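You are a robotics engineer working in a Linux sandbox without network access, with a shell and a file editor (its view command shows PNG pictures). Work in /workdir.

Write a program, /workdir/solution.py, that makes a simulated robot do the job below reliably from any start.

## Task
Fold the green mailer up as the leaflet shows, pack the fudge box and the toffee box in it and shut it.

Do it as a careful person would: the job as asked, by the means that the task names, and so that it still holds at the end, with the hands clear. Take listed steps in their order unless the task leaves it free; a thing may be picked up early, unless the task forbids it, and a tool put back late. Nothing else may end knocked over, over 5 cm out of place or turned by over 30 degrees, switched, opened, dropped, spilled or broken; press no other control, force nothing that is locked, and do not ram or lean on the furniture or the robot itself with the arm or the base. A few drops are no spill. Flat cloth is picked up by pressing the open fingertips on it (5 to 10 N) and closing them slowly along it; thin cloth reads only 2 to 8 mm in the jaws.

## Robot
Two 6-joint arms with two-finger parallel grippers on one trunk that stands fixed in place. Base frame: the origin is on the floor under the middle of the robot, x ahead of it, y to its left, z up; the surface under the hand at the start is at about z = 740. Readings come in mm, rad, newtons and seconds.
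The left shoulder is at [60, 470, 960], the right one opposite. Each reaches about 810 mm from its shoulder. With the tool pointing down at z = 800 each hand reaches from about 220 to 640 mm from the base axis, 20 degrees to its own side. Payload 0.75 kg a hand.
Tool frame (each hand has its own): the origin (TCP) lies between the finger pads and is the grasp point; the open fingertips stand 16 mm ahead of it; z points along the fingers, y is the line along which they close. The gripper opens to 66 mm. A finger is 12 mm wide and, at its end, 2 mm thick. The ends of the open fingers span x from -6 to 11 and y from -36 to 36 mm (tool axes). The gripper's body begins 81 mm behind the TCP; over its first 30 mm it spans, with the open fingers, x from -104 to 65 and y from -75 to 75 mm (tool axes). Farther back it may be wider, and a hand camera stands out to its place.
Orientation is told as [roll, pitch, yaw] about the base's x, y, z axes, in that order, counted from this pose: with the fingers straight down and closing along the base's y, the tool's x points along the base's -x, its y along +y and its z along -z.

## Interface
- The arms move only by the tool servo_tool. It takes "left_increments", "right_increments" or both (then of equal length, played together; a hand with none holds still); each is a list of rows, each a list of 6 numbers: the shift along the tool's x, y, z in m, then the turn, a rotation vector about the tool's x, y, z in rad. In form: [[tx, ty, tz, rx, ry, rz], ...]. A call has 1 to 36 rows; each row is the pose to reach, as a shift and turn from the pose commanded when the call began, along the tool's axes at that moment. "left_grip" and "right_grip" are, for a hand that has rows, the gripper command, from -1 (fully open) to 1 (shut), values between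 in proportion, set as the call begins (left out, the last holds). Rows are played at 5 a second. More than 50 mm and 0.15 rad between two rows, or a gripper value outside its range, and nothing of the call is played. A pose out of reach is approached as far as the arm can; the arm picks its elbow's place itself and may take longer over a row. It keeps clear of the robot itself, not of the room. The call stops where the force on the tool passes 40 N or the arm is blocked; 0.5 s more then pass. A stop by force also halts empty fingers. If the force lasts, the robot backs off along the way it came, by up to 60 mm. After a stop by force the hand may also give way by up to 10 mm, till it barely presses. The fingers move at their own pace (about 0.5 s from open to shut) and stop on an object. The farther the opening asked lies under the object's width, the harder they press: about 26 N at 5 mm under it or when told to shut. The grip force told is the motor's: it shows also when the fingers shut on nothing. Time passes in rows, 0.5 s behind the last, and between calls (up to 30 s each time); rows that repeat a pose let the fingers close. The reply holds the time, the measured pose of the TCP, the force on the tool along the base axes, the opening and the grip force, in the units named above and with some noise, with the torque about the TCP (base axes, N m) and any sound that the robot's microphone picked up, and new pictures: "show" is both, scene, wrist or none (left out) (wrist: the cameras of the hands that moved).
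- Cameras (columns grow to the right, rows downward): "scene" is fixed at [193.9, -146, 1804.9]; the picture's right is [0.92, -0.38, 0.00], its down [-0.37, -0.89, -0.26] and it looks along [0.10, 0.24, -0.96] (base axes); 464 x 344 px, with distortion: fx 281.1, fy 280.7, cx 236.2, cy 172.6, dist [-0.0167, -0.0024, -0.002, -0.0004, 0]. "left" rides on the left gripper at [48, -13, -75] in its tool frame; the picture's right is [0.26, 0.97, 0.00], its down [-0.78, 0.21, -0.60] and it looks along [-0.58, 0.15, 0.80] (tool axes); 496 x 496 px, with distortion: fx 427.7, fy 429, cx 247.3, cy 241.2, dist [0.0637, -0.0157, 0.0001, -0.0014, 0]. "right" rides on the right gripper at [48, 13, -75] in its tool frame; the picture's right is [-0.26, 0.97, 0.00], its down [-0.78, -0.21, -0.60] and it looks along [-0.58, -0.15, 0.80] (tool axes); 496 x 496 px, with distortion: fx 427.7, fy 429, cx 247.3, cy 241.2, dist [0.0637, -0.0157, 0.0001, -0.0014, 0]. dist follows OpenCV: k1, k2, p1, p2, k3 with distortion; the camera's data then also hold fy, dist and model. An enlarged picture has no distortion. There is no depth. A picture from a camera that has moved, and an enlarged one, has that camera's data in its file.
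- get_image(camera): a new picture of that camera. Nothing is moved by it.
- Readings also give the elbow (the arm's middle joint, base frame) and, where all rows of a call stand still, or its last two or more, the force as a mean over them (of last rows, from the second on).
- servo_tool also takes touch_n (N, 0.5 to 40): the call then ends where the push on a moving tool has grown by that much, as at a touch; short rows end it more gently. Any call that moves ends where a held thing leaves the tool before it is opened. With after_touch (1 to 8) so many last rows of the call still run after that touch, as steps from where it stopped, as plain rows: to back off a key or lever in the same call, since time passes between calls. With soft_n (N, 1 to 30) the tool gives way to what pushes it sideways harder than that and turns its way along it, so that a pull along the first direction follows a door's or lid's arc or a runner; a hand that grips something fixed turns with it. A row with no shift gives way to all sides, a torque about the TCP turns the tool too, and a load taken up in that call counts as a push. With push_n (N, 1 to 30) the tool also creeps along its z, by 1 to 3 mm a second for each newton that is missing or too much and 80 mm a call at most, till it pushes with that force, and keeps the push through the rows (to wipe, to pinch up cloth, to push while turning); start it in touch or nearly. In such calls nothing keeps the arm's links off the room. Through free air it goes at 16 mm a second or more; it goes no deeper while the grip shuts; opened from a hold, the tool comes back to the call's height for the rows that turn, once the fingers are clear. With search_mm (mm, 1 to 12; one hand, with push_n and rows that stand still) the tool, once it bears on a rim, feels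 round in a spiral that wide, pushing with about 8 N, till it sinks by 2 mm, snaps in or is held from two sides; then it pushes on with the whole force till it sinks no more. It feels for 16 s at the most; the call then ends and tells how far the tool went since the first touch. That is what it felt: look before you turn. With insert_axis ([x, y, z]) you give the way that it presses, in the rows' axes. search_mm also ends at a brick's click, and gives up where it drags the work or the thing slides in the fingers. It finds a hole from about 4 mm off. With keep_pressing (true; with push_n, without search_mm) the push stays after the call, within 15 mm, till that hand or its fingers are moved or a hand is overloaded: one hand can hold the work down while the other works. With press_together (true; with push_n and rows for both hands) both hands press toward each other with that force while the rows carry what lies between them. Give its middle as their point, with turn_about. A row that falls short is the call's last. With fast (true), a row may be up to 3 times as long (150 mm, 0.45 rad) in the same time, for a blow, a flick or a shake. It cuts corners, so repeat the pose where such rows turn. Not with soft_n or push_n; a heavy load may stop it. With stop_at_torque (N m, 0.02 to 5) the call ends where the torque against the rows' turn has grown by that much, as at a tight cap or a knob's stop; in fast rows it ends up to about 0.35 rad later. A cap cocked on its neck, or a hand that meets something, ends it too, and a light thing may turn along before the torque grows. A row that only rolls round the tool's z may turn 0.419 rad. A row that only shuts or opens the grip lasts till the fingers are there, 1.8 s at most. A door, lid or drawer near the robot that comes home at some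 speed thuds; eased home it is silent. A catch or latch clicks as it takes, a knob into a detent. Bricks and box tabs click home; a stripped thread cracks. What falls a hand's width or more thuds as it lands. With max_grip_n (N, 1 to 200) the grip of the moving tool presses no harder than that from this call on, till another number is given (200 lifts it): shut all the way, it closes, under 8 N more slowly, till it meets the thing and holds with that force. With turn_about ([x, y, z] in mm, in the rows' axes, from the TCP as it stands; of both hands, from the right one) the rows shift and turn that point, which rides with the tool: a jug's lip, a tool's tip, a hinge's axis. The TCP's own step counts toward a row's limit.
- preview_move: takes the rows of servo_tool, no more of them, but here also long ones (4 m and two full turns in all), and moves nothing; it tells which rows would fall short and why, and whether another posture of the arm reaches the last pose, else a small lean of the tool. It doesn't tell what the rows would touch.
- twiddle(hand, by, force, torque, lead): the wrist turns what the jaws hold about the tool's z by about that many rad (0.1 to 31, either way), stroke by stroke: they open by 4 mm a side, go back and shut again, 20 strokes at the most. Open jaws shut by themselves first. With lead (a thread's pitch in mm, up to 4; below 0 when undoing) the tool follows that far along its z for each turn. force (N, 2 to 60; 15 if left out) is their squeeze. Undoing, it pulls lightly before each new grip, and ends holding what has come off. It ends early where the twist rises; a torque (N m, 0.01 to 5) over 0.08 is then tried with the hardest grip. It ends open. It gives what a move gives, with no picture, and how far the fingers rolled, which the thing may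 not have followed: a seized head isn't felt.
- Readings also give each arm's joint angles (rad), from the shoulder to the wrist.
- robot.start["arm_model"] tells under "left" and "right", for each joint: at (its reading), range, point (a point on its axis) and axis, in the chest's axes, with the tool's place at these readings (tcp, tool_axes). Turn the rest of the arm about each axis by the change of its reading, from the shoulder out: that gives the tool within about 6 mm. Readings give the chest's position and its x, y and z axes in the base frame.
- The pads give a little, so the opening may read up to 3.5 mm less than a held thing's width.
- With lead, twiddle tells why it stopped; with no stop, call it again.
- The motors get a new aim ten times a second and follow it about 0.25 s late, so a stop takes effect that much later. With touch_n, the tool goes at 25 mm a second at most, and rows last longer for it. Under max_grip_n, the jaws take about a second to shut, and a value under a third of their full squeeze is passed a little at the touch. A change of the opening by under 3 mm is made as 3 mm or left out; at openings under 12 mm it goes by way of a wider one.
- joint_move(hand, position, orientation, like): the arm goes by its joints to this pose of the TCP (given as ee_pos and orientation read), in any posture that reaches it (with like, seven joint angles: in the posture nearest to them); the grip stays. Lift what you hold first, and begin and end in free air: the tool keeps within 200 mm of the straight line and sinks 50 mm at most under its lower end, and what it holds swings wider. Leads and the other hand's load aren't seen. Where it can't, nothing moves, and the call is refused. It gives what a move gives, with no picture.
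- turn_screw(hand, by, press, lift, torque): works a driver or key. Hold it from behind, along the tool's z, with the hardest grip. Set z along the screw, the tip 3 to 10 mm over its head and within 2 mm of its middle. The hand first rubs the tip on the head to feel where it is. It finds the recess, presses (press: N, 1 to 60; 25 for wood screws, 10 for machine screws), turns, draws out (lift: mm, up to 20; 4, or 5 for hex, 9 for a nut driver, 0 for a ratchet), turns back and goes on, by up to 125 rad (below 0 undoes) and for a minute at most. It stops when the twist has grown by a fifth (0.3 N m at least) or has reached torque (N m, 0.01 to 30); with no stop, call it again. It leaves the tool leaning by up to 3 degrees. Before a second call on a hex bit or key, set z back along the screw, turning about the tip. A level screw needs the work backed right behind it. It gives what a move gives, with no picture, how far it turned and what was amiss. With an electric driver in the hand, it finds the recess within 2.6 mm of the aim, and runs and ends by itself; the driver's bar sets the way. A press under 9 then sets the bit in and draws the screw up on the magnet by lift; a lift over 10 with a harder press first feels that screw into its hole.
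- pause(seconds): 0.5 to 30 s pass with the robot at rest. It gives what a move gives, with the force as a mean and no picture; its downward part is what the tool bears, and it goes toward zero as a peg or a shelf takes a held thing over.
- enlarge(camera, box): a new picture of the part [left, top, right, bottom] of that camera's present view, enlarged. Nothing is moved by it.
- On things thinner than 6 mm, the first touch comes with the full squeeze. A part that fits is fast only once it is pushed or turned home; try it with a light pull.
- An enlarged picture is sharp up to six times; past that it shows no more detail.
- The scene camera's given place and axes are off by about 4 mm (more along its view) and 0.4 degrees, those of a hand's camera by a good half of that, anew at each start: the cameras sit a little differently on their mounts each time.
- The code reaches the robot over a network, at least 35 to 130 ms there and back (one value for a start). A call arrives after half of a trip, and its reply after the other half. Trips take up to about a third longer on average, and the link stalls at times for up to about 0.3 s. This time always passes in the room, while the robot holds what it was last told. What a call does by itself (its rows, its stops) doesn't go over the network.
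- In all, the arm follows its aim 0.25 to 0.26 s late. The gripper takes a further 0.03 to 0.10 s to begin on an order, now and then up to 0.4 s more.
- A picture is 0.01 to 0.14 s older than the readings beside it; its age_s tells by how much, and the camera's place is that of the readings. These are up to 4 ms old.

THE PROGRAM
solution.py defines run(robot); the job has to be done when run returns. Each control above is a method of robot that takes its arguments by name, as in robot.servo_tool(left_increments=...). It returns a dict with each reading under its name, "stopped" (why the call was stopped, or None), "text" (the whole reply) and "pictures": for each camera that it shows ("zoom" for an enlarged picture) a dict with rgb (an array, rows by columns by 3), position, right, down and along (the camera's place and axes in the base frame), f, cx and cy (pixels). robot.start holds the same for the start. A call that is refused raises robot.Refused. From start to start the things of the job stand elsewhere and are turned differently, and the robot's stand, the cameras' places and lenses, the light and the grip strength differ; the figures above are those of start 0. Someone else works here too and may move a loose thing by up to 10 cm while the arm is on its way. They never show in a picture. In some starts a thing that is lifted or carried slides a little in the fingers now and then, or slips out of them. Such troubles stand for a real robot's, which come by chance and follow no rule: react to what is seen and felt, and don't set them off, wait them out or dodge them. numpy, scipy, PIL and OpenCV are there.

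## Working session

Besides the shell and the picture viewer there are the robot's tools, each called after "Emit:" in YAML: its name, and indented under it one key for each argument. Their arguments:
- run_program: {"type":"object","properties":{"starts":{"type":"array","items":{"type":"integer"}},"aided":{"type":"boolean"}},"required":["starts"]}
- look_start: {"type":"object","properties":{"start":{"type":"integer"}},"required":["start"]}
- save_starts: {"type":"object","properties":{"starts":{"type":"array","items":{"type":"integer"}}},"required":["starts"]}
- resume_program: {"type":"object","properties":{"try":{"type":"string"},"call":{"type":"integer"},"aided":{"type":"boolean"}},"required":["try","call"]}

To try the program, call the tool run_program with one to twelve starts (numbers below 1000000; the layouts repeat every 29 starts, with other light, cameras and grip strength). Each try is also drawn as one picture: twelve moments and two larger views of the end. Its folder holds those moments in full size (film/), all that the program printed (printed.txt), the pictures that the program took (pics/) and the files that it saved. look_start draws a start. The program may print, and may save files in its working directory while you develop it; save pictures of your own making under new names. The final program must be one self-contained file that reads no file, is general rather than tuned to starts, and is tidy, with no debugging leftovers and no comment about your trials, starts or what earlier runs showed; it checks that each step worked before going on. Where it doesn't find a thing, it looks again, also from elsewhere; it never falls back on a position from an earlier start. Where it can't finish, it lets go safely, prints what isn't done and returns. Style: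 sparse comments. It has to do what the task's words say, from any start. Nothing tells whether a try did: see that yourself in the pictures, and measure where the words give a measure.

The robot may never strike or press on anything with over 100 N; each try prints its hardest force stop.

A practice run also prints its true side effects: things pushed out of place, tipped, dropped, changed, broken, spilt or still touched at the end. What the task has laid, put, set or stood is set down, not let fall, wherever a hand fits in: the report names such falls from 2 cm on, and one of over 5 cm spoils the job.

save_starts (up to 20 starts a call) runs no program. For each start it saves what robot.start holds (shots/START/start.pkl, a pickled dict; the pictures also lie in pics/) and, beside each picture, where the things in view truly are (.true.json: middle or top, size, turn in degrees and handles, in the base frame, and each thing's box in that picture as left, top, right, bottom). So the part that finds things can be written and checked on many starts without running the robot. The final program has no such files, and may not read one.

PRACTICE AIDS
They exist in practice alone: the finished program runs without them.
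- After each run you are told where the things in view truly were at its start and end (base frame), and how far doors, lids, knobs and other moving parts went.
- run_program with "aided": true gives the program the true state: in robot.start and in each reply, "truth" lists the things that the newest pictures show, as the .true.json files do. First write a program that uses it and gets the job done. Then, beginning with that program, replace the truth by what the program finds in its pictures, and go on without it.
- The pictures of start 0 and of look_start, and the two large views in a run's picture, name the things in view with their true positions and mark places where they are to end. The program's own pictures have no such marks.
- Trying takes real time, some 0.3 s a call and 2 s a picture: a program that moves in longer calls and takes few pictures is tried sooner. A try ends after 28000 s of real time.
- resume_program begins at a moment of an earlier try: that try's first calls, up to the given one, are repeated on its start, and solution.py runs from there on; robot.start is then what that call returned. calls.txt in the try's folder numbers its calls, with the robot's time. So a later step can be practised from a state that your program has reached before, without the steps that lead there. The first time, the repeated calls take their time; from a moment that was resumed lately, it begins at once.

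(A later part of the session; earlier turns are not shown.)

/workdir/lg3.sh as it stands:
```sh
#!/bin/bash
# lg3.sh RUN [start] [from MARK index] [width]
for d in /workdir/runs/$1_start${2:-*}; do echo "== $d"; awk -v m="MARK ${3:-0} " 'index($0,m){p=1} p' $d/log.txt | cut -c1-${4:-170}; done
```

Emit:
run_program:
  starts: [1,2,3,5,10,15,16,18]
  aided: true

```text
start 1: the program ran to its end; ended at 921 s after 513 calls; force stops 0; side effects: none; picture: runs/070_start1/film.png
truly, at the start (base frame, mm): green mailer middle [368.0, 219.0, 741.0], turned -66.0 degrees; fudge box middle [397.0, 548.0, 751.0], turned 36.0 degrees; green mailer inside top [371.0, 221.0, 743.0], turned -66.0 degrees; toffee box middle [373.0, -232.0, 750.0], turned 169.0 degrees; green mailer right front ear middle [331.0, 56.0, 741.0], turned to -0.0 degrees (shut 90.0, open 0.0); green mailer right outer wall middle [425.0, 89.0, 741.0], turned to 0.0 degrees (shut 90.0, open 0.0); green mailer front wall middle [275.0, 179.0, 741.0], turned to 0.0 degrees (shut 90.0, open 0.0); green mailer right wall top middle [441.0, 54.0, 741.0], turned to 0.0 degrees (shut 90.0, open 0.0); green mailer right inner wall middle [456.0, 20.0, 741.0], turned to 0.0 degrees (shut 90.0, open 0.0); green mailer left back ear middle [404.0, 383.0, 741.0], turned to 0.0 degrees (shut 90.0, open 0.0); green mailer left wall top middle [295.0, 385.0, 741.0], turned to 0.0 degrees (shut 90.0, open 0.0); green mailer left inner wall middle [279.0, 419.0, 741.0], turned to 0.0 degrees (shut 90.0, open 0.0); green mailer left outer wall middle [310.0, 350.0, 741.0], turned to 0.0 degrees (shut 90.0, open 0.0); green mailer left lid wing middle [502.0, 413.0, 741.0], turned to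 0.0 degrees (shut 90.0, open 0.0); green mailer right back ear middle [513.0, 136.0, 741.0], turned to 0.0 degrees (shut 90.0, open 0.0); green mailer back wall middle [460.0, 260.0, 741.0], turned to -0.0 degrees (shut 90.0, open 0.0)
truly, at the end (base frame, mm): green mailer middle [407.0, 21.0, 741.0], turned -97.0 degrees; fudge box middle [397.0, 548.0, 751.0], turned 36.0 degrees; green mailer inside top [411.0, 20.0, 743.0], turned -97.0 degrees; toffee box middle [386.0, -447.0, 750.0], turned 180.0 degrees; green mailer right wall top middle [389.0, -134.0, 795.0], turned to 34.3 degrees (shut 90.0, open 0.0); green mailer left inner wall middle [432.0, 238.0, 743.0], turned to -0.0 degrees (shut 90.0, open 0.0); green mailer left front ear middle [381.0, 131.0, 777.0], turned to 87.0 degrees (shut 90.0, open 0.0); green mailer left lid wing middle [488.0, 135.0, 876.0], turned to 6.1 degrees (shut 90.0, open 0.0); green mailer right inner wall middle [392.0, -104.0, 812.0], turned to 75.1 degrees (shut 90.0, open 0.0); green mailer left wall top middle [427.0, 201.0, 742.0], turned to 0.3 degrees (shut 90.0, open 0.0); green mailer right lid wing middle [463.0, -109.0, 876.0], turned to 0.1 degrees (shut 90.0, open 0.0); green mailer left outer wall middle [423.0, 163.0, 742.0], turned to 0.6 degrees (shut 90.0, open 0.0); green mailer right outer wall middle [392.0, -110.0, 767.0], turned to 46.8 degrees (shut 90.0, open 0.0); green mailer left back ear middle [457.0, 123.0, 777.0], turned to 85.3 degrees (shut 90.0, open 0.0); green mailer right front ear middle [356.0, -80.0, 777.0], turned to 88.2 degrees (shut 90.0, open 0.0); green mailer front wall middle [339.0, 29.0, 776.0], turned to 86.5 degrees (shut 90.0, open 0.0)
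truly, parts that move: green mailer right front ear turns from 90 (shut) to 0 (open) degrees: -0 at the start, -23.9 to 148.3 on the way, 88.2 at the end; green mailer right outer wall turns from 90 (shut) to 0 (open) degrees: 0 at the start, 0 to 90.4 on the way, 46.8 at the end; green mailer front wall turns from 90 (shut) to 0 (open) degrees: 0 at the start, -0.1 to 145.2 on the way, 86.5 at the end; green mailer right wall top turns from 90 (shut) to 0 (open) degrees: 0 at the start, 0 to 59.6 on the way, 34.3 at the end; green mailer right inner wall turns from 90 (shut) to 0 (open) degrees: 0 at the start, 0 to 137.8 on the way, 75.1 at the end; green mailer left back ear turns from 90 (shut) to 0 (open) degrees: 0 at the start, -28.5 to 144.4 on the way, 85.3 at the end; green mailer left wall top turns from 90 (shut) to 0 (open) degrees: 0 at the start, 0 to 0.5 on the way, 0.3 at the end; green mailer left inner wall turns from 90 (shut) to 0 (open) degrees: 0 at the start, 0 to 0 on the way, -0 at the end
gave up at the right side wall

start 2: the program ran to its end; ended at 883 s after 478 calls; force stops 1, the hardest at 40 N; side effects: none; picture: runs/070_start2/film.png
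truly, at the start (base frame, mm): green mailer middle [235.0, 51.0, 741.0], turned -83.0 degrees; fudge box middle [277.0, 442.0, 751.0], turned 49.0 degrees; green mailer inside top [239.0, 51.0, 743.0], turned -83.0 degrees; toffee box middle [271.0, -287.0, 750.0], turned 92.0 degrees; green mailer right back ear middle [351.0, -71.0, 741.0], turned to 0.0 degrees (shut 90.0, open 0.0); green mailer left lid wing middle [420.0, 198.0, 741.0], turned to 0.0 degrees (shut 90.0, open 0.0); green mailer right lid wing middle [450.0, -46.0, 741.0], turned to 0.0 degrees (shut 90.0, open 0.0); green mailer back wall middle [336.0, 63.0, 741.0], turned to -0.0 degrees (shut 90.0, open 0.0); green mailer right outer wall middle [253.0, -91.0, 741.0], turned to 0.0 degrees (shut 90.0, open 0.0); green mailer right wall top middle [257.0, -129.0, 741.0], turned to 0.0 degrees (shut 90.0, open 0.0); green mailer lid middle [434.0, 76.0, 741.0], turned to 0.0 degrees (shut 90.0, open 0.0); green mailer right inner wall middle [262.0, -166.0, 741.0], turned to 0.0 degrees (shut 90.0, open 0.0); green mailer left back ear middle [318.0, 197.0, 741.0], turned to 0.0 degrees (shut 90.0, open 0.0); green mailer tuck flap middle [529.0, 87.0, 741.0], turned to -0.0 degrees (shut 90.0, open 0.0); green mailer right front ear middle [153.0, -95.0, 741.0], turned to -0.0 degrees (shut 90.0, open 0.0); mailer leaflet middle [751.0, 162.0, 873.0], turned -101.0 degrees
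truly, at the end (base frame, mm): green mailer middle [391.0, 28.0, 741.0], turned -96.0 degrees; fudge box middle [380.0, 451.0, 751.0], turned 0.0 degrees; toffee box middle [383.0, -445.0, 750.0], turned 0.0 degrees; green mailer right wall top middle [375.0, -126.0, 796.0], turned to 34.2 degrees (shut 90.0, open 0.0); green mailer left lid wing middle [477.0, 143.0, 876.0], turned to 1.9 degrees (shut 90.0, open 0.0); green mailer left inner wall middle [413.0, 245.0, 742.0], turned to -0.0 degrees (shut 90.0, open 0.0); green mailer left front ear middle [363.0, 138.0, 777.0], turned to 86.8 degrees (shut 90.0, open 0.0); green mailer left wall top middle [409.0, 208.0, 742.0], turned to 0.0 degrees (shut 90.0, open 0.0); green mailer right inner wall middle [378.0, -96.0, 814.0], turned to 73.3 degrees (shut 90.0, open 0.0); green mailer right lid wing middle [452.0, -102.0, 876.0], turned to 0.1 degrees (shut 90.0, open 0.0); green mailer left outer wall middle [405.0, 170.0, 742.0], turned to 0.5 degrees (shut 90.0, open 0.0); green mailer left back ear middle [441.0, 132.0, 777.0], turned to 82.6 degrees (shut 90.0, open 0.0); green mailer right outer wall middle [377.0, -103.0, 767.0], turned to 47.8 degrees (shut 90.0, open 0.0); green mailer right back ear middle [418.0, -84.0, 777.0], turned to 83.4 degrees (shut 90.0, open 0.0); green mailer right front ear middle [341.0, -73.0, 777.0], turned to 88.2 degrees (shut 90.0, open 0.0); green mailer front wall middle [322.0, 35.0, 776.0], turned to 86.1 degrees (shut 90.0, open 0.0)
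truly, parts that move: green mailer right back ear turns from 90 (shut) to 0 (open) degrees: 0 at the start, -13 to 144 on the way, 83.4 at the end; green mailer left lid wing turns from 90 (shut) to 0 (open) degrees: 0 at the start, -10.2 to 66.6 on the way, 1.9 at the end; green mailer right lid wing turns from 90 (shut) to 0 (open) degrees: 0 at the start, 0 to 0.1 on the way, 0.1 at the end; green mailer back wall turns from 90 (shut) to 0 (open) degrees: -0 at the start, -0 to 116.8 on the way, 85.9 at the end; green mailer right outer wall turns from 90 (shut) to 0 (open) degrees: 0 at the start, 0 to 90.4 on the way, 47.8 at the end; green mailer right wall top turns from 90 (shut) to 0 (open) degrees: 0 at the start, 0 to 60.1 on the way, 34.2 at the end; green mailer lid turns from 90 (shut) to 0 (open) degrees: 0 at the start, -1.9 to 15 on the way, 1.3 at the end; green mailer right inner wall turns from 90 (shut) to 0 (open) degrees: 0 at the start, 0 to 135.6 on the way, 73.3 at the end
gave up at the right side wall

start 3: the program ran to its end; ended at 1073 s after 557 calls; force stops 0; side effects: none; picture: runs/070_start3/film.png
truly, at the start (base frame, mm): green mailer middle [274.0, -132.0, 741.0], turned -100.0 degrees; fudge box middle [345.0, 338.0, 751.0], turned 135.0 degrees; green mailer inside top [277.0, -132.0, 743.0], turned -100.0 degrees; toffee box middle [345.0, -375.0, 750.0], turned -67.0 degrees; green mailer right lid wing middle [451.0, -287.0, 741.0], turned to 0.0 degrees (shut 90.0, open 0.0); green mailer left wall top middle [304.0, 47.0, 741.0], turned to 0.0 degrees (shut 90.0, open 0.0); green mailer left inner wall middle [311.0, 83.0, 741.0], turned to 0.0 degrees (shut 90.0, open 0.0); green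 mailer left outer wall middle [298.0, 9.0, 741.0], turned to 0.0 degrees (shut 90.0, open 0.0); green mailer right back ear middle [349.0, -282.0, 741.0], turned to 0.0 degrees (shut 90.0, open 0.0); green mailer left back ear middle [395.0, -16.0, 741.0], turned to 0.0 degrees (shut 90.0, open 0.0); green mailer left front ear middle [198.0, 18.0, 741.0], turned to -0.0 degrees (shut 90.0, open 0.0); green mailer right wall top middle [243.0, -310.0, 741.0], turned to 0.0 degrees (shut 90.0, open 0.0); green mailer left lid wing middle [493.0, -45.0, 741.0], turned to 0.0 degrees (shut 90.0, open 0.0); green mailer right outer wall middle [249.0, -273.0, 741.0], turned to 0.0 degrees (shut 90.0, open 0.0); green mailer right inner wall middle [236.0, -347.0, 741.0], turned to 0.0 degrees (shut 90.0, open 0.0); green mailer lid middle [471.0, -166.0, 741.0], turned to 0.0 degrees (shut 90.0, open 0.0)
truly, at the end (base frame, mm): green mailer middle [405.0, 13.0, 741.0], turned -89.0 degrees; green mailer left wall top middle [403.0, 119.0, 811.0], turned to 83.9 degrees (shut 90.0, open 0.0); green mailer right wall top middle [408.0, -92.0, 811.0], turned to 85.2 degrees (shut 90.0, open 0.0); green mailer left outer wall middle [403.0, 122.0, 776.0], turned to 89.6 degrees (shut 90.0, open 0.0); green mailer left inner wall middle [403.0, 115.0, 777.0], turned to 95.5 degrees (shut 90.0, open 0.0); green mailer left lid wing middle [403.0, 109.0, 782.0], turned to 92.3 degrees (shut 90.0, open 0.0); green mailer right outer wall middle [408.0, -95.0, 776.0], turned to 89.6 degrees (shut 90.0, open 0.0); green mailer right inner wall middle [408.0, -88.0, 777.0], turned to 94.2 degrees (shut 90.0, open 0.0); green mailer right lid wing middle [408.0, -82.0, 782.0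], turned to 93.3 degrees (shut 90.0, open 0.0); green mailer lid middle [406.0, 13.0, 808.0], turned to 90.9 degrees (shut 90.0, open 0.0); green mailer front wall middle [338.0, 12.0, 776.0], turned to 89.2 degrees (shut 90.0, open 0.0); green mailer tuck flap middle [341.0, 12.0, 775.0], turned to 88.7 degrees (shut 90.0, open 0.0); green mailer back wall middle [471.0, 15.0, 776.0], turned to 91.1 degrees (shut 90.0, open 0.0)
truly, parts that move: green mailer right lid wing turns from 90 (shut) to 0 (open) degrees: 0 at the start, 0 to 160.7 on the way, 93.3 at the end; green mailer left wall top turns from 90 (shut) to 0 (open) degrees: 0 at the start, 0 to 99.4 on the way, 83.9 at the end; green mailer left inner wall turns from 90 (shut) to 0 (open) degrees: 0 at the start, 0 to 109.2 on the way, 95.5 at the end; green mailer left outer wall turns from 90 (shut) to 0 (open) degrees: 0 at the start, 0 to 90.3 on the way, 89.6 at the end; green mailer right back ear turns from 90 (shut) to 0 (open) degrees: 0 at the start, -13.1 to 145.8 on the way, 89.6 at the end; green mailer left back ear turns from 90 (shut) to 0 (open) degrees: 0 at the start, -27.8 to 143.5 on the way, 89.6 at the end; green mailer left front ear turns from 90 (shut) to 0 (open) degrees: -0 at the start, -16.1 to 147.8 on the way, 89.6 at the end; green mailer right wall top turns from 90 (shut) to 0 (open) degrees: 0 at the start, 0 to 99.2 on the way, 85.2 at the end
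done

start 5: the program ran to its end; ended at 1023 s after 525 calls; force stops 0; side effects: none; picture: runs/070_start5/film.png
truly, at the start (base frame, mm): green mailer middle [284.0, 39.0, 741.0], turned -69.0 degrees; fudge box middle [330.0, 423.0, 751.0], turned 38.0 degrees; green mailer inside top [287.0, 41.0, 743.0], turned -69.0 degrees; toffee box middle [368.0, -279.0, 750.0], turned -144.0 degrees; green mailer right outer wall middle [336.0, -94.0, 741.0], turned to 0.0 degrees (shut 90.0, open 0.0); green mailer right wall top middle [350.0, -129.0, 741.0], turned to 0.0 degrees (shut 90.0, open 0.0); green mailer right inner wall middle [363.0, -164.0, 741.0], turned to 0.0 degrees (shut 90.0, open 0.0); green mailer right back ear middle [426.0, -50.0, 741.0], turned to 0.0 degrees (shut 90.0, open 0.0); green mailer right front ear middle [240.0, -123.0, 741.0], turned to -0.0 degrees (shut 90.0, open 0.0); green mailer left back ear middle [327.0, 201.0, 741.0], turned to 0.0 degrees (shut 90.0, open 0.0); green mailer left lid wing middle [426.0, 227.0, 741.0], turned to 0.0 degrees (shut 90.0, open 0.0); green mailer back wall middle [378.0, 76.0, 741.0], turned to -0.0 degrees (shut 90.0, open 0.0); green mailer front wall middle [190.0, 2.0, 741.0], turned to 0.0 degrees (shut 90.0, open 0.0); green mailer lid middle [470.0, 112.0, 741.0], turned to 0.0 degrees (shut 90.0, open 0.0); green mailer left outer wall middle [231.0, 172.0, 741.0], turned to 0.0 degrees (shut 90.0, open 0.0); green mailer left wall top middle [218.0, 208.0, 741.0], turned to 0.0 degrees (shut 90.0, open 0.0)
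truly, at the end (base frame, mm): green mailer middle [392.0, 2.0, 741.0], turned -94.0 degrees; green mailer left wall top middle [400.0, 107.0, 811.0], turned to 88.5 degrees (shut 90.0, open 0.0); green mailer right wall top middle [385.0, -103.0, 811.0], turned to 89.0 degrees (shut 90.0, open 0.0); green mailer left outer wall middle [400.0, 110.0, 776.0], turned to 89.6 degrees (shut 90.0, open 0.0); green mailer right outer wall middle [384.0, -106.0, 776.0], turned to 89.6 degrees (shut 90.0, open 0.0); green mailer left inner wall middle [400.0, 103.0, 777.0], turned to 90.9 degrees (shut 90.0, open 0.0); green mailer left lid wing middle [400.0, 98.0, 782.0], turned to 92.6 degrees (shut 90.0, open 0.0); green mailer right front ear middle [348.0, -100.0, 775.0], turned to 89.6 degrees (shut 90.0, open 0.0); green mailer right inner wall middle [385.0, -99.0, 777.0], turned to 90.4 degrees (shut 90.0, open 0.0); green mailer right lid wing middle [385.0, -93.0, 782.0], turned to 93.2 degrees (shut 90.0, open 0.0); green mailer lid middle [393.0, 2.0, 808.0], turned to 90.9 degrees (shut 90.0, open 0.0); green mailer front wall middle [326.0, 7.0, 776.0], turned to 89.2 degrees (shut 90.0, open 0.0); green mailer tuck flap middle [329.0, 7.0, 775.0], turned to 88.7 degrees (shut 90.0, open 0.0); green mailer back wall middle [458.0, -3.0, 776.0], turned to 91.1 degrees (shut 90.0, open 0.0); mailer leaflet middle [769.0, 188.0, 873.0], turned -86.0 degrees
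truly, parts that move: green mailer right outer wall turns from 90 (shut) to 0 (open) degrees: 0 at the start, 0 to 90.3 on the way, 89.6 at the end; green mailer right wall top turns from 90 (shut) to 0 (open) degrees: 0 at the start, 0 to 99.2 on the way, 89 at the end; green mailer right inner wall turns from 90 (shut) to 0 (open) degrees: 0 at the start, 0 to 99.3 on the way, 90.4 at the end; green mailer right back ear turns from 90 (shut) to 0 (open) degrees: 0 at the start, -13.5 to 144.5 on the way, 89.6 at the end; green mailer right front ear turns from 90 (shut) to 0 (open) degrees: -0 at the start, -19.1 to 147.7 on the way, 89.6 at the end; green mailer left back ear turns from 90 (shut) to 0 (open) degrees: 0 at the start, -28.6 to 143.5 on the way, 89.6 at the end; green mailer left lid wing turns from 90 (shut) to 0 (open) degrees: 0 at the start, -10.4 to 159.7 on the way, 92.6 at the end; green mailer back wall turns from 90 (shut) to 0 (open) degrees: -0 at the start, -0 to 115.3 on the way, 91.1 at the end
done

start 10: the program ran to its end; ended at 1037 s after 565 calls; force stops 0; side effects: none; picture: runs/070_start10/film.png
truly, at the start (base frame, mm): green mailer middle [295.0, -59.0, 741.0], turned -71.0 degrees; fudge box middle [364.0, 382.0, 751.0], turned -110.0 degrees; green mailer inside top [298.0, -57.0, 743.0], turned -71.0 degrees; toffee box middle [330.0, -391.0, 750.0], turned 97.0 degrees; green mailer left back ear middle [345.0, 101.0, 741.0], turned to 0.0 degrees (shut 90.0, open 0.0); green mailer left outer wall middle [248.0, 77.0, 741.0], turned to 0.0 degrees (shut 90.0, open 0.0); green mailer left lid wing middle [445.0, 123.0, 741.0], turned to 0.0 degrees (shut 90.0, open 0.0); green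 mailer left wall top middle [236.0, 112.0, 741.0], turned to 0.0 degrees (shut 90.0, open 0.0); green mailer back wall middle [390.0, -26.0, 741.0], turned to -0.0 degrees (shut 90.0, open 0.0); green mailer left inner wall middle [223.0, 148.0, 741.0], turned to 0.0 degrees (shut 90.0, open 0.0); green mailer lid middle [484.0, 7.0, 741.0], turned to 0.0 degrees (shut 90.0, open 0.0); green mailer right wall top middle [354.0, -230.0, 741.0], turned to 0.0 degrees (shut 90.0, open 0.0); green mailer right outer wall middle [341.0, -194.0, 741.0], turned to 0.0 degrees (shut 90.0, open 0.0); green mailer left front ear middle [156.0, 36.0, 741.0], turned to -0.0 degrees (shut 90.0, open 0.0); green mailer right inner wall middle [366.0, -265.0, 741.0], turned to 0.0 degrees (shut 90.0, open 0.0); green mailer right back ear middle [433.0, -154.0, 741.0], turned to 0.0 degrees (shut 90.0, open 0.0)
truly, at the end (base frame, mm): green mailer middle [401.0, 1.0, 741.0], turned -91.0 degrees; fudge box middle [387.0, 447.0, 751.0], turned -179.0 degrees; green mailer inside top [405.0, 1.0, 743.0], turned -91.0 degrees; toffee box middle [384.0, -444.0, 750.0], turned 0.0 degrees; green mailer left wall top middle [404.0, 154.0, 798.0], turned to 34.3 degrees (shut 90.0, open 0.0); green mailer left inner wall middle [404.0, 123.0, 813.0], turned to 75.0 degrees (shut 90.0, open 0.0); green mailer right wall top middle [400.0, -105.0, 811.0], turned to 86.5 degrees (shut 90.0, open 0.0); green mailer left outer wall middle [404.0, 131.0, 768.0], turned to 49.6 degrees (shut 90.0, open 0.0); green mailer right lid wing middle [495.0, -124.0, 871.0], turned to 0.1 degrees (shut 90.0, open 0.0); green mailer left lid wing middle [498.0, 122.0, 871.0], turned to 3.1 degrees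 (shut 90.0, open 0.0); green mailer left front ear middle [366.0, 108.0, 776.0], turned to 86.7 degrees (shut 90.0, open 0.0); green mailer right front ear middle [362.0, -104.0, 776.0], turned to 89.6 degrees (shut 90.0, open 0.0); green mailer right outer wall middle [400.0, -108.0, 776.0], turned to 89.6 degrees (shut 90.0, open 0.0); green mailer right inner wall middle [400.0, -101.0, 777.0], turned to 92.9 degrees (shut 90.0, open 0.0); green mailer right back ear middle [437.0, -105.0, 775.0], turned to 89.6 degrees (shut 90.0, open 0.0); green mailer left back ear middle [441.0, 107.0, 775.0], turned to 85.9 degrees (shut 90.0, open 0.0)
truly, parts that move: green mailer left back ear turns from 90 (shut) to 0 (open) degrees: 0 at the start, -28.5 to 141.9 on the way, 85.9 at the end; green mailer left outer wall turns from 90 (shut) to 0 (open) degrees: 0 at the start, 0 to 90.4 on the way, 49.6 at the end; green mailer left lid wing turns from 90 (shut) to 0 (open) degrees: 0 at the start, -9.5 to 69.2 on the way, 3.1 at the end; green mailer left wall top turns from 90 (shut) to 0 (open) degrees: 0 at the start, 0 to 59.6 on the way, 34.3 at the end; green mailer back wall turns from 90 (shut) to 0 (open) degrees: -0 at the start, -0 to 115.3 on the way, 88.6 at the end; green mailer left inner wall turns from 90 (shut) to 0 (open) degrees: 0 at the start, 0 to 135 on the way, 75 at the end; green mailer lid turns from 90 (shut) to 0 (open) degrees: 0 at the start, -51.7 to 12.4 on the way, -23.1 at the end; green mailer right wall top turns from 90 (shut) to 0 (open) degrees: 0 at the start, 0 to 99.4 on the way, 86.5 at the end
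gave up at the left side wall

start 15: the program ran to its end; ended at 1112 s after 616 calls; force stops 0; side effects: none; picture: runs/070_start15/film.png
truly, at the start (base frame, mm): green mailer middle [296.0, -104.0, 741.0], turned -68.0 degrees; fudge box middle [388.0, 326.0, 751.0], turned -117.0 degrees; green mailer inside top [300.0, -102.0, 743.0], turned -68.0 degrees; toffee box middle [436.0, -494.0, 750.0], turned 154.0 degrees; green mailer left outer wall middle [244.0, 29.0, 741.0], turned to 0.0 degrees (shut 90.0, open 0.0); green mailer left back ear middle [340.0, 58.0, 741.0], turned to 0.0 degrees (shut 90.0, open 0.0); green mailer left wall top middle [230.0, 64.0, 741.0], turned to 0.0 degrees (shut 90.0, open 0.0); green mailer right inner wall middle [376.0, -307.0, 741.0], turned to 0.0 degrees (shut 90.0, open 0.0); green mailer left inner wall middle [216.0, 99.0, 741.0], turned to 0.0 degrees (shut 90.0, open 0.0); green mailer right wall top middle [363.0, -272.0, 741.0], turned to 0.0 degrees (shut 90.0, open 0.0); green mailer right outer wall middle [349.0, -237.0, 741.0], turned to 0.0 degrees (shut 90.0, open 0.0); green mailer back wall middle [391.0, -67.0, 741.0], turned to -0.0 degrees (shut 90.0, open 0.0); green mailer left front ear middle [154.0, -15.0, 741.0], turned to -0.0 degrees (shut 90.0, open 0.0); green mailer left lid wing middle [439.0, 85.0, 741.0], turned to 0.0 degrees (shut 90.0, open 0.0); green mailer right back ear middle [439.0, -193.0, 741.0], turned to 0.0 degrees (shut 90.0, open 0.0); green mailer right front ear middle [253.0, -266.0, 741.0], turned to -0.0 degrees (shut 90.0, open 0.0)
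truly, at the end (base frame, mm): green mailer middle [399.0, -8.0, 741.0], turned -92.0 degrees; fudge box middle [394.0, 445.0, 751.0], turned 180.0 degrees; green mailer inside top [403.0, -8.0, 743.0], turned -92.0 degrees; toffee box middle [436.0, -494.0, 750.0], turned 154.0 degrees; green mailer left wall top middle [405.0, 146.0, 797.0], turned to 34.3 degrees (shut 90.0, open 0.0); green mailer right wall top middle [395.0, -113.0, 811.0], turned to 81.7 degrees (shut 90.0, open 0.0); green mailer left inner wall middle [404.0, 115.0, 813.0], turned to 75.4 degrees (shut 90.0, open 0.0); green mailer right lid wing middle [489.0, -135.0, 871.0], turned to 0.1 degrees (shut 90.0, open 0.0); green mailer right outer wall middle [395.0, -117.0, 776.0], turned to 89.6 degrees (shut 90.0, open 0.0); green mailer right front ear middle [357.0, -112.0, 775.0], turned to 89.6 degrees (shut 90.0, open 0.0); green mailer left outer wall middle [404.0, 123.0, 767.0], turned to 48.3 degrees (shut 90.0, open 0.0); green mailer right inner wall middle [395.0, -110.0, 777.0], turned to 97.6 degrees (shut 90.0, open 0.0); green mailer left lid wing middle [495.0, 111.0, 872.0], turned to 8.1 degrees (shut 90.0, open 0.0); green mailer right back ear middle [432.0, -115.0, 775.0], turned to 89.6 degrees (shut 90.0, open 0.0); green mailer left front ear middle [366.0, 99.0, 775.0], turned to 88.1 degrees (shut 90.0, open 0.0); green mailer left back ear middle [440.0, 97.0, 775.0], turned to 85.7 degrees (shut 90.0, open 0.0)
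truly, parts that move: green mailer left outer wall turns from 90 (shut) to 0 (open) degrees: 0 at the start, -0.4 to 90.5 on the way, 48.3 at the end; green mailer left back ear turns from 90 (shut) to 0 (open) degrees: 0 at the start, -27.8 to 142.5 on the way, 85.7 at the end; green mailer left wall top turns from 90 (shut) to 0 (open) degrees: 0 at the start, 0 to 59.7 on the way, 34.3 at the end; green mailer right inner wall turns from 90 (shut) to 0 (open) degrees: 0 at the start, 0 to 110.4 on the way, 97.6 at the end; green mailer left inner wall turns from 90 (shut) to 0 (open) degrees: 0 at the start, 0 to 136.6 on the way, 75.4 at the end; green mailer right wall top turns from 90 (shut) to 0 (open) degrees: 0 at the start, 0 to 98.6 on the way, 81.7 at the end; green mailer right outer wall turns from 90 (shut) to 0 (open) degrees: 0 at the start, 0 to 90.3 on the way, 89.6 at the end; green mailer back wall turns from 90 (shut) to 0 (open) degrees: -0 at the start, -0 to 114.6 on the way, 88.5 at the end
gave up at the left side wall

start 16: the program ran to its end; ended at 1029 s after 528 calls; force stops 0; side effects: none; picture: runs/070_start16/film.png
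truly, at the start (base frame, mm): green mailer middle [292.0, -4.0, 741.0], turned -86.0 degrees; fudge box middle [381.0, 320.0, 751.0], turned -11.0 degrees; green mailer inside top [296.0, -3.0, 743.0], turned -86.0 degrees; toffee box middle [325.0, -384.0, 750.0], turned -127.0 degrees; green mailer left outer wall middle [283.0, 139.0, 741.0], turned to 0.0 degrees (shut 90.0, open 0.0); green mailer left back ear middle [383.0, 137.0, 741.0], turned to 0.0 degrees (shut 90.0, open 0.0); green mailer left wall top middle [280.0, 177.0, 741.0], turned to 0.0 degrees (shut 90.0, open 0.0); green mailer left inner wall middle [278.0, 214.0, 741.0], turned to 0.0 degrees (shut 90.0, open 0.0); green mailer left front ear middle [184.0, 125.0, 741.0], turned to -0.0 degrees (shut 90.0, open 0.0); green mailer back wall middle [392.0, 3.0, 741.0], turned to -0.0 degrees (shut 90.0, open 0.0); green mailer left lid wing middle [485.0, 131.0, 741.0], turned to 0.0 degrees (shut 90.0, open 0.0); green mailer right wall top middle [303.0, -184.0, 741.0], turned to 0.0 degrees (shut 90.0, open 0.0); green mailer right outer wall middle [300.0, -146.0, 741.0], turned to 0.0 degrees (shut 90.0, open 0.0); green mailer right inner wall middle [305.0, -221.0, 741.0], turned to 0.0 degrees (shut 90.0, open 0.0); green mailer right back ear middle [399.0, -132.0, 741.0], turned to 0.0 degrees (shut 90.0, open 0.0); green mailer right front ear middle [200.0, -145.0, 741.0], turned to -0.0 degrees (shut 90.0, open 0.0)
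truly, at the end (base frame, mm): green mailer middle [399.0, 1.0, 741.0], turned -93.0 degrees; green mailer right wall top middle [393.0, -104.0, 811.0], turned to 80.5 degrees (shut 90.0, open 0.0); green mailer left wall top middle [404.0, 106.0, 811.0], turned to 81.8 degrees (shut 90.0, open 0.0); green mailer right outer wall middle [393.0, -107.0, 776.0], turned to 89.7 degrees (shut 90.0, open 0.0); green mailer right front ear middle [356.0, -102.0, 775.0], turned to 89.6 degrees (shut 90.0, open 0.0); green mailer left outer wall middle [404.0, 109.0, 776.0], turned to 89.7 degrees (shut 90.0, open 0.0); green mailer right inner wall middle [393.0, -100.0, 778.0], turned to 98.8 degrees (shut 90.0, open 0.0); green mailer right lid wing middle [394.0, -95.0, 782.0], turned to 92.2 degrees (shut 90.0, open 0.0); green mailer left inner wall middle [404.0, 102.0, 777.0], turned to 97.5 degrees (shut 90.0, open 0.0); green mailer left lid wing middle [404.0, 97.0, 782.0], turned to 92.2 degrees (shut 90.0, open 0.0); green mailer lid middle [399.0, 1.0, 808.0], turned to 90.9 degrees (shut 90.0, open 0.0); green mailer front wall middle [332.0, 4.0, 776.0], turned to 89.2 degrees (shut 90.0, open 0.0); green mailer tuck flap middle [335.0, 4.0, 775.0], turned to 88.7 degrees (shut 90.0, open 0.0); green mailer back wall middle [464.0, -2.0, 776.0], turned to 91.1 degrees (shut 90.0, open 0.0)
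truly, parts that move: green mailer left outer wall turns from 90 (shut) to 0 (open) degrees: 0 at the start, 0 to 90.3 on the way, 89.7 at the end; green mailer left back ear turns from 90 (shut) to 0 (open) degrees: 0 at the start, -28.3 to 142.2 on the way, 89.6 at the end; green mailer left wall top turns from 90 (shut) to 0 (open) degrees: 0 at the start, 0 to 99.4 on the way, 81.8 at the end; green mailer left inner wall turns from 90 (shut) to 0 (open) degrees: 0 at the start, 0 to 110 on the way, 97.5 at the end; green mailer left front ear turns from 90 (shut) to 0 (open) degrees: -0 at the start, -14.6 to 147.6 on the way, 89.6 at the end; green mailer back wall turns from 90 (shut) to 0 (open) degrees: -0 at the start, -0 to 115.7 on the way, 91.1 at the end; green mailer left lid wing turns from 90 (shut) to 0 (open) degrees: 0 at the start, -10 to 160.4 on the way, 92.2 at the end; green mailer right wall top turns from 90 (shut) to 0 (open) degrees: 0 at the start, 0 to 99 on the way, 80.5 at the end
done

start 18: the program ran to its end; ended at 1108 s after 600 calls; force stops 0; side effects: none; picture: runs/070_start18/film.png
truly, at the start (base frame, mm): green mailer middle [344.0, -173.0, 741.0], turned -119.0 degrees; fudge box middle [378.0, 340.0, 751.0], turned -25.0 degrees; green mailer inside top [347.0, -175.0, 743.0], turned -119.0 degrees; toffee box middle [402.0, -476.0, 750.0], turned 59.0 degrees; green mailer right back ear middle [365.0, -340.0, 741.0], turned to 0.0 degrees (shut 90.0, open 0.0); green mailer right wall top middle [255.0, -331.0, 741.0], turned to 0.0 degrees (shut 90.0, open 0.0); green mailer right lid wing middle [459.0, -379.0, 741.0], turned to 0.0 degrees (shut 90.0, open 0.0); green mailer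 right outer wall middle [274.0, -298.0, 741.0], turned to 0.0 degrees (shut 90.0, open 0.0); green mailer right inner wall middle [237.0, -363.0, 741.0], turned to 0.0 degrees (shut 90.0, open 0.0); green mailer back wall middle [432.0, -223.0, 741.0], turned to -0.0 degrees (shut 90.0, open 0.0); green mailer left front ear middle [323.0, -7.0, 741.0], turned to -0.0 degrees (shut 90.0, open 0.0); green mailer lid middle [519.0, -271.0, 741.0], turned to 0.0 degrees (shut 90.0, open 0.0); green mailer right front ear middle [191.0, -242.0, 741.0], turned to -0.0 degrees (shut 90.0, open 0.0); green mailer front wall middle [256.0, -124.0, 741.0], turned to 0.0 degrees (shut 90.0, open 0.0); green mailer left outer wall middle [414.0, -48.0, 741.0], turned to 0.0 degrees (shut 90.0, open 0.0); green mailer left wall top middle [432.0, -15.0, 741.0], turned to 0.0 degrees (shut 90.0, open 0.0)
truly, at the end (base frame, mm): green mailer middle [393.0, -6.0, 741.0], turned -89.0 degrees; fudge box middle [377.0, 449.0, 751.0], turned 2.0 degrees; green mailer inside top [397.0, -6.0, 743.0], turned -89.0 degrees; toffee box middle [401.0, -477.0, 750.0], turned 60.0 degrees; green mailer left wall top middle [392.0, 147.0, 797.0], turned to 34.3 degrees (shut 90.0, open 0.0); green mailer right wall top middle [394.0, -111.0, 811.0], turned to 80.2 degrees (shut 90.0, open 0.0); green mailer left inner wall middle [392.0, 116.0, 812.0], turned to 77.2 degrees (shut 90.0, open 0.0); green mailer right lid wing middle [490.0, -128.0, 871.0], turned to 0.1 degrees (shut 90.0, open 0.0); green mailer right outer wall middle [394.0, -115.0, 776.0], turned to 89.7 degrees (shut 90.0, open 0.0); green mailer right front ear middle [357.0, -112.0, 775.0], turned to 89.6 degrees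 (shut 90.0, open 0.0); green mailer right inner wall middle [394.0, -108.0, 778.0], turned to 99.1 degrees (shut 90.0, open 0.0); green mailer left outer wall middle [392.0, 125.0, 768.0], turned to 49.2 degrees (shut 90.0, open 0.0); green mailer left lid wing middle [485.0, 117.0, 872.0], turned to 6.7 degrees (shut 90.0, open 0.0); green mailer right back ear middle [432.0, -111.0, 775.0], turned to 89.6 degrees (shut 90.0, open 0.0); green mailer left front ear middle [355.0, 100.0, 775.0], turned to 87.1 degrees (shut 90.0, open 0.0); green mailer left back ear middle [430.0, 101.0, 775.0], turned to 85.8 degrees (shut 90.0, open 0.0)
truly, parts that move: green mailer right back ear turns from 90 (shut) to 0 (open) degrees: 0 at the start, -13.2 to 146 on the way, 89.6 at the end; green mailer right wall top turns from 90 (shut) to 0 (open) degrees: 0 at the start, 0 to 98.4 on the way, 80.2 at the end; green mailer right lid wing turns from 90 (shut) to 0 (open) degrees: 0 at the start, 0 to 0.1 on the way, 0.1 at the end; green mailer right outer wall turns from 90 (shut) to 0 (open) degrees: 0 at the start, 0 to 90.4 on the way, 89.7 at the end; green mailer right inner wall turns from 90 (shut) to 0 (open) degrees: 0 at the start, 0 to 110.5 on the way, 99.1 at the end; green mailer back wall turns from 90 (shut) to 0 (open) degrees: -0 at the start, -0 to 114.6 on the way, 88.6 at the end; green mailer left front ear turns from 90 (shut) to 0 (open) degrees: -0 at the start, -17 to 147.3 on the way, 87.1 at the end; green mailer lid turns from 90 (shut) to 0 (open) degrees: 0 at the start, -51.3 to 15 on the way, -22.9 at the end
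gave up at the left side wall
```

```bash
cd /workdir; ./lg3.sh 070 1 0 190 | cut -c1-190
```

```text
== /workdir/runs/070_start1
#0 MARK 0 finding the mailer t 0 Fmax [0, 0]
#2    (368,219,23.8) F0 B0 l- t- |e-,0 s0,0,0 w0 |e0,0 s0,0,0 w- E [-5.7, -4.1, -0.0]
#21    (368,219,23.8) F0 B0 l0 t0 |e-,0 s0,-,- w- |e0,0 s0,0,0 w0 E [-5.7, -4.1, -0.1]
#21 cal [0.1, 0.2, -0.4, -0.5, 0.8, -3.2] [-0.7, -0.4, 0.4, 2.3, -0.7, 1.5] [1.2, 2.2]
#21 MARK 1 clearing the table t 17 Fmax [12.0, 13.0]
#23    toffee l 220 0.18 [223.0, 522.0] 90 true [373.0, -232.0, 750.0] 169.0 0 [-177.1, -414.8]
#24    toffee r 220 0.40 [247.7, -530.4] 2 true [373.0, -232.0, 750.0] 169.0 0 [-177.1, -414.8]
#26    toffee l 220 0.19 [182.2, 195.5] 85 true [373.0, -232.0, 750.0] 169.0 0 [-177.1, -414.8]
#27    toffee r 220 0.97 [372.2, -229.4] 170 true [373.0, -232.0, 750.0] 169.0 0 [-177.1, -414.8]
#29    toffee r 110 0.92 [373.1, -229.6] 168 true [373.0, -232.0, 750.0] 169.0 0 [-177.1, -414.8]
#33    toffee r 8 0.69 [374.0, -230.8] 170 true [373.0, -232.0, 750.0] 169.0 0 [-177.1, -414.8]
#42    fudge l 220 0.56 [397.3, 547.4] 36 true [397.0, 548.0, 751.0] 36.0 0 [159.7, 289.1]
#42 MARK 2 laying out the blank t 50 Fmax [10.0, 20.0]
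#46    (368,219,23.8) F0 B0 l0 t- |e0,0 s0,0,0 w0 |e0,0 s0,-,- w-
#51    (368,219,23.8) F0 B0 l0 t- |e0,0 s0,0,0 w0 |e0,0 s0,-,- w-
#74    (312,19,34.9) F- B0 l0 t0 |e-,0 s0,0,0 w0 |e0,- s0,0,0 w-
#79    (312,19,34.9) F- B- l- t- |e0,0 s0,0,0 w0 |e0,0 s0,0,0 w0
#94    (292,3,2.4) F- B- l- t- |e0,0 s0,0,0 w0 |e0,0 s0,0,0 w0
#96    (292,3,2.4) F- B- l- t- |e0,0 s0,0,0 w0 |e0,0 s0,0,0 w0
#115    (292,3,2.4) F- B0 l0 t0 |e-,0 s0,0,- w0 |e-,0 s0,0,0 w0
#115 cal [0.2, 0.3, -0.7, -0.6, 0.9, -3.1] [-0.7, -0.3, 0.3, 2.1, -0.7, 1.7] [2.0, 1.6]
#115 MARK 3 the back wall t 130 Fmax [24.0, 15.0]
#119    (292,3,2.4) F- B0 l0 t0 |e-,0 s0,0,0 w0 |e-,0 s0,0,- w0
#133    (291,2,2.1) F- B0 l0 t0 |e-,0 s0,0,0 w30 |e-,0 s0,0,- w0
#139    (291,2,2.1) F0 B0 l0 t0 |e-,0 s0,-,- w30 |e0,0 s0,0,0 w-
#150    (288,3,3.4) F1 B54 l10 t0 |e-,0 s0,-,- w1 |e0,0 s0,0,0 w-
#155    (400,7,-1.3) F0 B50 l11 t0 |e-,0 s-,-,- w3 |e0,0 s0,0,0 w0
#164    (400,7,-5.3) F- B- l0 t0 |e-,-14 s1,0,0 w4 |e0,- s0,0,0 w0
#168    (400,7,-5.3) F0 B96 l1 t0 |e-,-14 s1,0,0 w4 |e0,- s0,-,- w0
#180    (389,8,-4.8) F- B83 l4 t0 |e-,-14 s1,0,0 w0 |e-,- s0,0,0 w0 !back=95 !lid=1
#184    (390,5,-5.3) F- B82 l6 t0 |e-,-14 s1,0,0 w4 |e-,- s0,0,0 w0
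#188    (392,4,-4.0) F- B80 l7 t0 |e-,-14 s0,0,0 w8 |e-,- s0,0,0 w0 !lid=-0
#194    (396,4,-1.3) F- B- l4 t- |e-,-14 s0,0,0 w6 |e0,-14 s0,0,0 w0
#194 MARK 4 the front wall t 263 Fmax [26.0, 26.0]
#199    (396,4,-1.3) F13 B80 l4 t0 |e1,- s0,-,- w- |e0,-14 s0,0,0 w0
#208    (397,2,-2.3) F43 B80 l4 t- |e1,- s0,0,- w- |e0,-14 s0,0,0 w0
#214    (397,2,-2.4) F43 B80 l4 t0 |e1,- s0,-,- w- |e0,-14 s0,0,0 w0
#224    (400,2,-4.6) F86 B80 l4 t- |e-10,- s0,-,- w6 |e-10,-14 s0,0,0 w0
#225 MARK 5 the left back ear t 335 Fmax [17.0, 22.0]
#232    (400,2,-4.8) F86 B80 l4 t- |e-10,- s-,0,0 w- |e-10,-14 s0,0,0 w0
#242    (399,1,-4.4) F86 B77 l- t- |e-10,86 s0,0,0 w6 |e-10,-13 s0,0,- w-
#242 MARK 6 the left front ear t 378 Fmax [19.0, 21.0]
#254    (398,2,-4.8) F87 B78 l4 t- |e87,86 s0,0,- w6 |e-10,-13 s0,0,- w-
#254 MARK 7 the right back ear t 413 Fmax [15.0, 19.0]
#262    (398,2,-4.9) F87 B78 l4 t- |e87,86 s0,0,0 w6 |e-,- s-,0,0 w0
#273    (400,-0,-4.8) F87 B78 l- t- |e87,86 s0,0,- w- |e-10,85 s0,0,0 w0
#273 MARK 8 the right front ear t 464 Fmax [25.0, 11.0]
#285    (400,0,-4.6) F87 B78 l4 t- |e87,86 s0,0,- w- |e88,85 s0,0,- w0
#285 MARK 9 setting the back wall upright t 499 Fmax [26.0, 20.0]
#294    (400,0,-4.8) F87 B90 l4 t- |e87,86 s0,0,- w- |e88,85 s0,0,- w0
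#294 MARK 10 the right side wall t 516 Fmax [22.0, 14.0]
#302    (400,1,-4.9) F87 B89 l4 t0 |e87,86 s0,0,- w6 |e-,- s-,0,0 w0
#315    (402,1,-4.9) F87 B88 l4 t- |e87,86 s0,0,- w- |e88,- s0,2,23 w0 !Rtop=11 !Rinner=13
#330    (402,2,-5.3) F87 B88 l4 t- |e87,86 s0,0,- w- |e88,- s29,6,40 w0 !Rtop=42 !Rinner=7
#352    (403,5,-5.4) F87 B87 l- t- |e87,86 s1,0,- w- |e88,84 s48,34,75 w0 !Rtop=90 !Rinner=14
#352 SETBACK Setback in the right side wall: a side wall is not locked
#352 AT [([-4.9, 45.8, 2.0], [-2.0, 3.0, 26.0], 0.0), ([-29.9, -125.8, 110.9], [5.0, 8.0, -3.0], 0.0)]
#355    (403,5,-5.4) F87 B87 l4 t- |e87,86 s1,0,0 w6 |e88,- s48,34,75 w0
#370    (403,6,-5.6) F87 B- l- t- |e87,86 s1,0,0 w6 |e88,84 s48,34,75 w0 !Rtop=54 !Rinner=57
#375    (403,6,-5.5) F87 B87 l4 t0 |e87,86 s1,0,- w6 |e-,- s-,34,75 w0
#400    (405,10,-5.6) F87 B87 l4 t- |e87,85 s1,0,- w6 |e88,- s47,34,75 w0 !Rtop=74 !Rinner=33 q0.3
#400 SETBACK Setback in the right side wall: a side wall is not locked
#400 AT [([-5.5, 48.1, 1.9], [-0.0, 2.0, 25.0], 0.0), ([-29.8, -127.8, 110.4], [6.0, 8.0, -4.0], 0.0)]
#403    (405,10,-5.6) F87 B87 l4 t- |e87,85 s1,0,- w6 |e88,- s47,34,75 w0
#418    (404,11,-5.7) F87 B- l- t- |e87,85 s0,0,0 w6 |e88,84 s47,34,75 w0 !Rtop=56 !Rinner=56
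#423    (404,11,-5.7) F87 B87 l4 t0 |e87,85 s0,0,- w6 |e-,- s-,34,75 w0 q0.3
#448    (405,14,-6.1) F87 B87 l4 t- |e87,85 s1,0,- w6 |e88,- s48,34,75 w0 !Rtop=75 !Rinner=34 q0.3
#448 SETBACK Setback in the right side wall: a side wall is not locked
#448 AT [([-4.8, 47.3, 2.2], [0.0, 2.0, 24.0], 0.0), ([-26.9, -127.4, 110.9], [6.0, 8.0, -3.0], 0.0)]
#451    (405,14,-6.1) F87 B87 l4 t- |e87,85 s1,0,- w6 |e88,- s48,34,75 w0
#466    (404,15,-6.1) F87 B- l- t- |e87,85 s1,0,0 w6 |e88,84 s48,34,75 w0 !Rtop=54 !Rinner=57
#471    (404,15,-6.1) F87 B86 l4 t0 |e87,85 s1,0,- w6 |e-,- s-,34,75 w0
#496    (407,19,-6.4) F86 B87 l4 t- |e87,85 s1,0,- w6 |e88,- s47,34,75 w0 !Rtop=75 !Rinner=33
#496 SETBACK Setback in the right side wall: a side wall is not locked
#496 AT [([-5.7, 47.4, 2.2], [0.0, 1.0, 24.0], 0.0), ([-29.8, -128.3, 109.8], [6.0, 8.0, -4.0], 0.0)]
#499    (407,19,-6.4) F86 B87 l4 t- |e87,85 s1,0,- w6 |e88,- s47,34,75 w0
#513    (407,21,-6.6) F86 B- l- t- |e87,85 s1,0,0 w6 |e88,- s47,34,75 w0 !Rtop=55 !Rinner=56
```

```bash
cd /workdir; for s in 2 3 5 10 15 16 18; do echo "== $s"; awk '/MARK 10 /{p=1} /MARK 13 /{p=0} p' runs/070_start$s/log.txt | grep -v " AT " | head -19 | sed -E 's/F[-0-9]+ B[-0-9]+ l[-0-9]+ t[-0-9]+//; s/e[-0-9]+,[-0-9]+ //g; s/ w[-0-9]+//g; s/ +/ /g; s/\([-0-9,.]*\)//' | cut -c1-90 | awk '{printf "%s ; ", $0}'; echo; done
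```

```text
== 2
#265 MARK 10 the right side wall t 489 Fmax [20.0, 11.0] ; #273  |s0,0,- |s-,0,0 ; #287  |s0,0,- |s0,2,19 !Rtop=10 !Rinner=11 ; #302  |s0,0,- |s28,8,39 !Rtop=41 !Rinner=7 ; #317 >> stopped in row 7 (left hand): the force on the tool passed its limit at 40 N (the  ; #317 SETBACK Setback in the right side wall: stopped in row 7 (left hand): the force on th ; #320  |s2,0,- |s90,60,120 ; #335  |s0,0,0 |s52,34,73 !Rtop=54 !Rinner=54 ; #340  |s0,0,- |s-,34,73 ; #353 >> stopped in row 2 (right hand): the held thing left the tool; the commanded pose is ; #366  |s0,0,- |s49,34,73 ; #366 SETBACK Setback in the right side wall: a side wall is not locked ; #369  |s0,0,- |s49,34,73 ; #383  |s0,0,0 |s49,34,73 ; #388  |s0,0,- |s-,34,73 ; #414  |s0,0,- |s47,34,73 ; #414 SETBACK Setback in the right side wall: a side wall is not locked ; #417  |s0,0,- |s47,34,73 ; #431  |s0,0,0 |s47,34,73 !Router=40 ; 
== 3
#297 MARK 10 the right side wall t 532 Fmax [19.0, 14.0] ; #305  |s0,0,- |s-,0,0 ; #319  |s0,0,- |s0,20,2 !Rtop=12 !Rinner=10 ; #334  |s0,0,- |s26,47,3 ; #346 >> heard: click, click ; #353  |s0,0,- |s90,85,95 ; #353 MARK 11 leaning the lid back t 642 Fmax [20.0, 19.0] ; #361  |s-,-,0 |s90,85,95 ; #369  |s-,-,- |s90,85,95 ; #369 MARK 12 the left side wall t 681 Fmax [12.0, 21.0] ; #380  |s0,4,19 |s90,85,95 ; #395  |s29,28,23 |s90,85,95 !Ltop=43 !Linner=8 ; #407 >> heard: click, click ; #414  |s90,84,96 |s90,85,95 ; 
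== 5
#263 MARK 10 the right side wall t 486 Fmax [20.0, 11.0] ; #271  |s0,0,- |s-,0,0 ; #285  |s0,0,- |s0,17,7 ; #300  |s0,0,- |s26,43,8 ; #312 >> heard: click, click ; #319  |s0,0,- |s90,83,96 ; #319 MARK 11 leaning the lid back t 595 Fmax [23.0, 30.0] ; #327  |s-,-,0 |s90,83,96 ; #335  |s0,-,- |s90,83,96 ; #335 MARK 12 the left side wall t 633 Fmax [11.0, 20.0] ; #347  |s0,20,4 |s90,83,96 ; #362  |s27,44,6 |s90,83,96 ; #375 >> heard: click, click ; #382  |s90,88,91 |s90,83,96 ; 
== 10
#278 MARK 10 the right side wall t 504 Fmax [19.0, 15.0] ; #286  |s0,0,- |s-,0,0 ; #301  |s0,0,- |s0,20,2 !Rtop=13 !Rinner=10 ; #316  |s0,0,- |s27,46,4 ; #328 >> heard: click, click ; #335  |s0,0,- |s90,86,93 ; #335 MARK 11 leaning the lid back t 614 Fmax [22.0, 21.0] ; #343  |s-,-,0 |s90,86,93 ; #351  |s0,-,- |s90,86,93 ; #351 MARK 12 the left side wall t 653 Fmax [12.0, 21.0] ; #363  |s0,4,20 |s90,86,93 !Ltop=11 !Linner=12 ; #378  |s27,9,39 |s90,86,93 !Ltop=42 !Linner=6 ; #400  |s49,34,75 |s90,86,93 !Ltop=75 !Linner=35 ; #400 SETBACK Setback in the left side wall: a side wall is not locked ; #403  |s49,34,75 |s90,86,93 ; #418  |s49,34,75 |s90,86,93 !Ltop=52 !Linner=56 ; #424  |s49,34,75 |s90,86,93 ; #449  |s49,34,75 |s90,86,93 !Ltop=79 !Linner=30 ; #449 SETBACK Setback in the left side wall: a side wall is not locked ; 
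== 15
#329 MARK 10 the right side wall t 582 Fmax [18.0, 11.0] ; #337  |s0,0,- |s-,0,0 ; #352  |s0,0,- |s0,20,2 !Rtop=12 !Rinner=10 ; #367  |s0,0,- |s25,47,3 ; #379 >> heard: click, click ; #386  |s0,0,- |s90,82,98 ; #386 MARK 11 leaning the lid back t 691 Fmax [21.0, 22.0] ; #394  |s-,-,0 |s90,82,98 ; #402  |s-,-,- |s90,82,98 ; #402 MARK 12 the left side wall t 729 Fmax [12.0, 19.0] ; #414  |s0,2,22 |s90,82,98 !Ltop=10 !Linner=14 ; #429  |s29,7,39 |s90,82,98 !Ltop=41 !Linner=6 ; #451  |s48,34,75 |s90,82,98 !Ltop=75 ; #451 SETBACK Setback in the left side wall: a side wall is not locked ; #454  |s48,34,75 |s90,82,98 ; #469  |s48,34,75 |s90,82,98 !Ltop=51 !Linner=56 ; #475  |s48,34,75 |s90,82,98 ; #500  |s48,34,75 |s90,82,98 !Ltop=68 !Linner=50 ; #500 SETBACK Setback in the left side wall: a side wall is not locked ; 
== 16
#260 MARK 10 the right side wall t 480 Fmax [19.0, 14.0] ; #268  |s0,0,- |s-,0,0 ; #282  |s0,0,- |s0,0,0 ; #292  |s0,0,- |s0,18,4 ; #307  |s0,0,- |s26,44,6 ; #319 >> heard: click, click ; #326  |s0,0,- |s90,80,99 ; #326 MARK 11 leaning the lid back t 604 Fmax [21.0, 25.0] ; #334  |s-,-,0 |s90,80,99 ; #342  |s-,-,- |s90,80,99 ; #342 MARK 12 the left side wall t 642 Fmax [12.0, 19.0] ; #353  |s0,2,18 |s90,80,99 !Ltop=10 !Linner=10 ; #368  |s28,29,23 |s90,80,99 !Ltop=43 !Linner=9 ; #380 >> heard: click, click ; #387  |s90,82,98 |s90,80,99 !Linner=32 ; 
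== 18
#311 MARK 10 the right side wall t 555 Fmax [20.0, 12.0] ; #319  |s0,0,- |s-,0,0 ; #333  |s0,0,- |s0,4,19 !Rtop=11 !Rinner=11 ; #348  |s0,0,- |s26,29,24 !Rtop=43 !Rinner=10 ; #360 >> heard: click, click ; #367  |s0,0,- |s90,80,99 ; #367 MARK 11 leaning the lid back t 667 Fmax [21.0, 22.0] ; #375  |s-,-,0 |s90,80,99 ; #383  |s0,-,- |s90,80,99 ; #383 MARK 12 the left side wall t 707 Fmax [11.0, 22.0] ; #395  |s0,1,23 |s90,80,99 !Ltop=10 !Linner=14 ; #410  |s29,5,42 |s90,80,99 !Ltop=42 !Linner=7 ; #420 >> stopped in row 2 (left hand): the held thing left the tool; the commanded pose is  ; #433  |s49,34,77 |s90,80,99 !Linner=39 ; #433 SETBACK Setback in the left side wall: a side wall is not locked ; #436  |s49,34,77 |s90,80,99 ; #451  |s49,34,77 |s90,80,99 !Ltop=56 !Linner=57 ; #457  |s49,34,77 |s90,80,99 ; #483  |s50,34,77 |s90,80,99 !Ltop=45 !Linner=67 ; 
```

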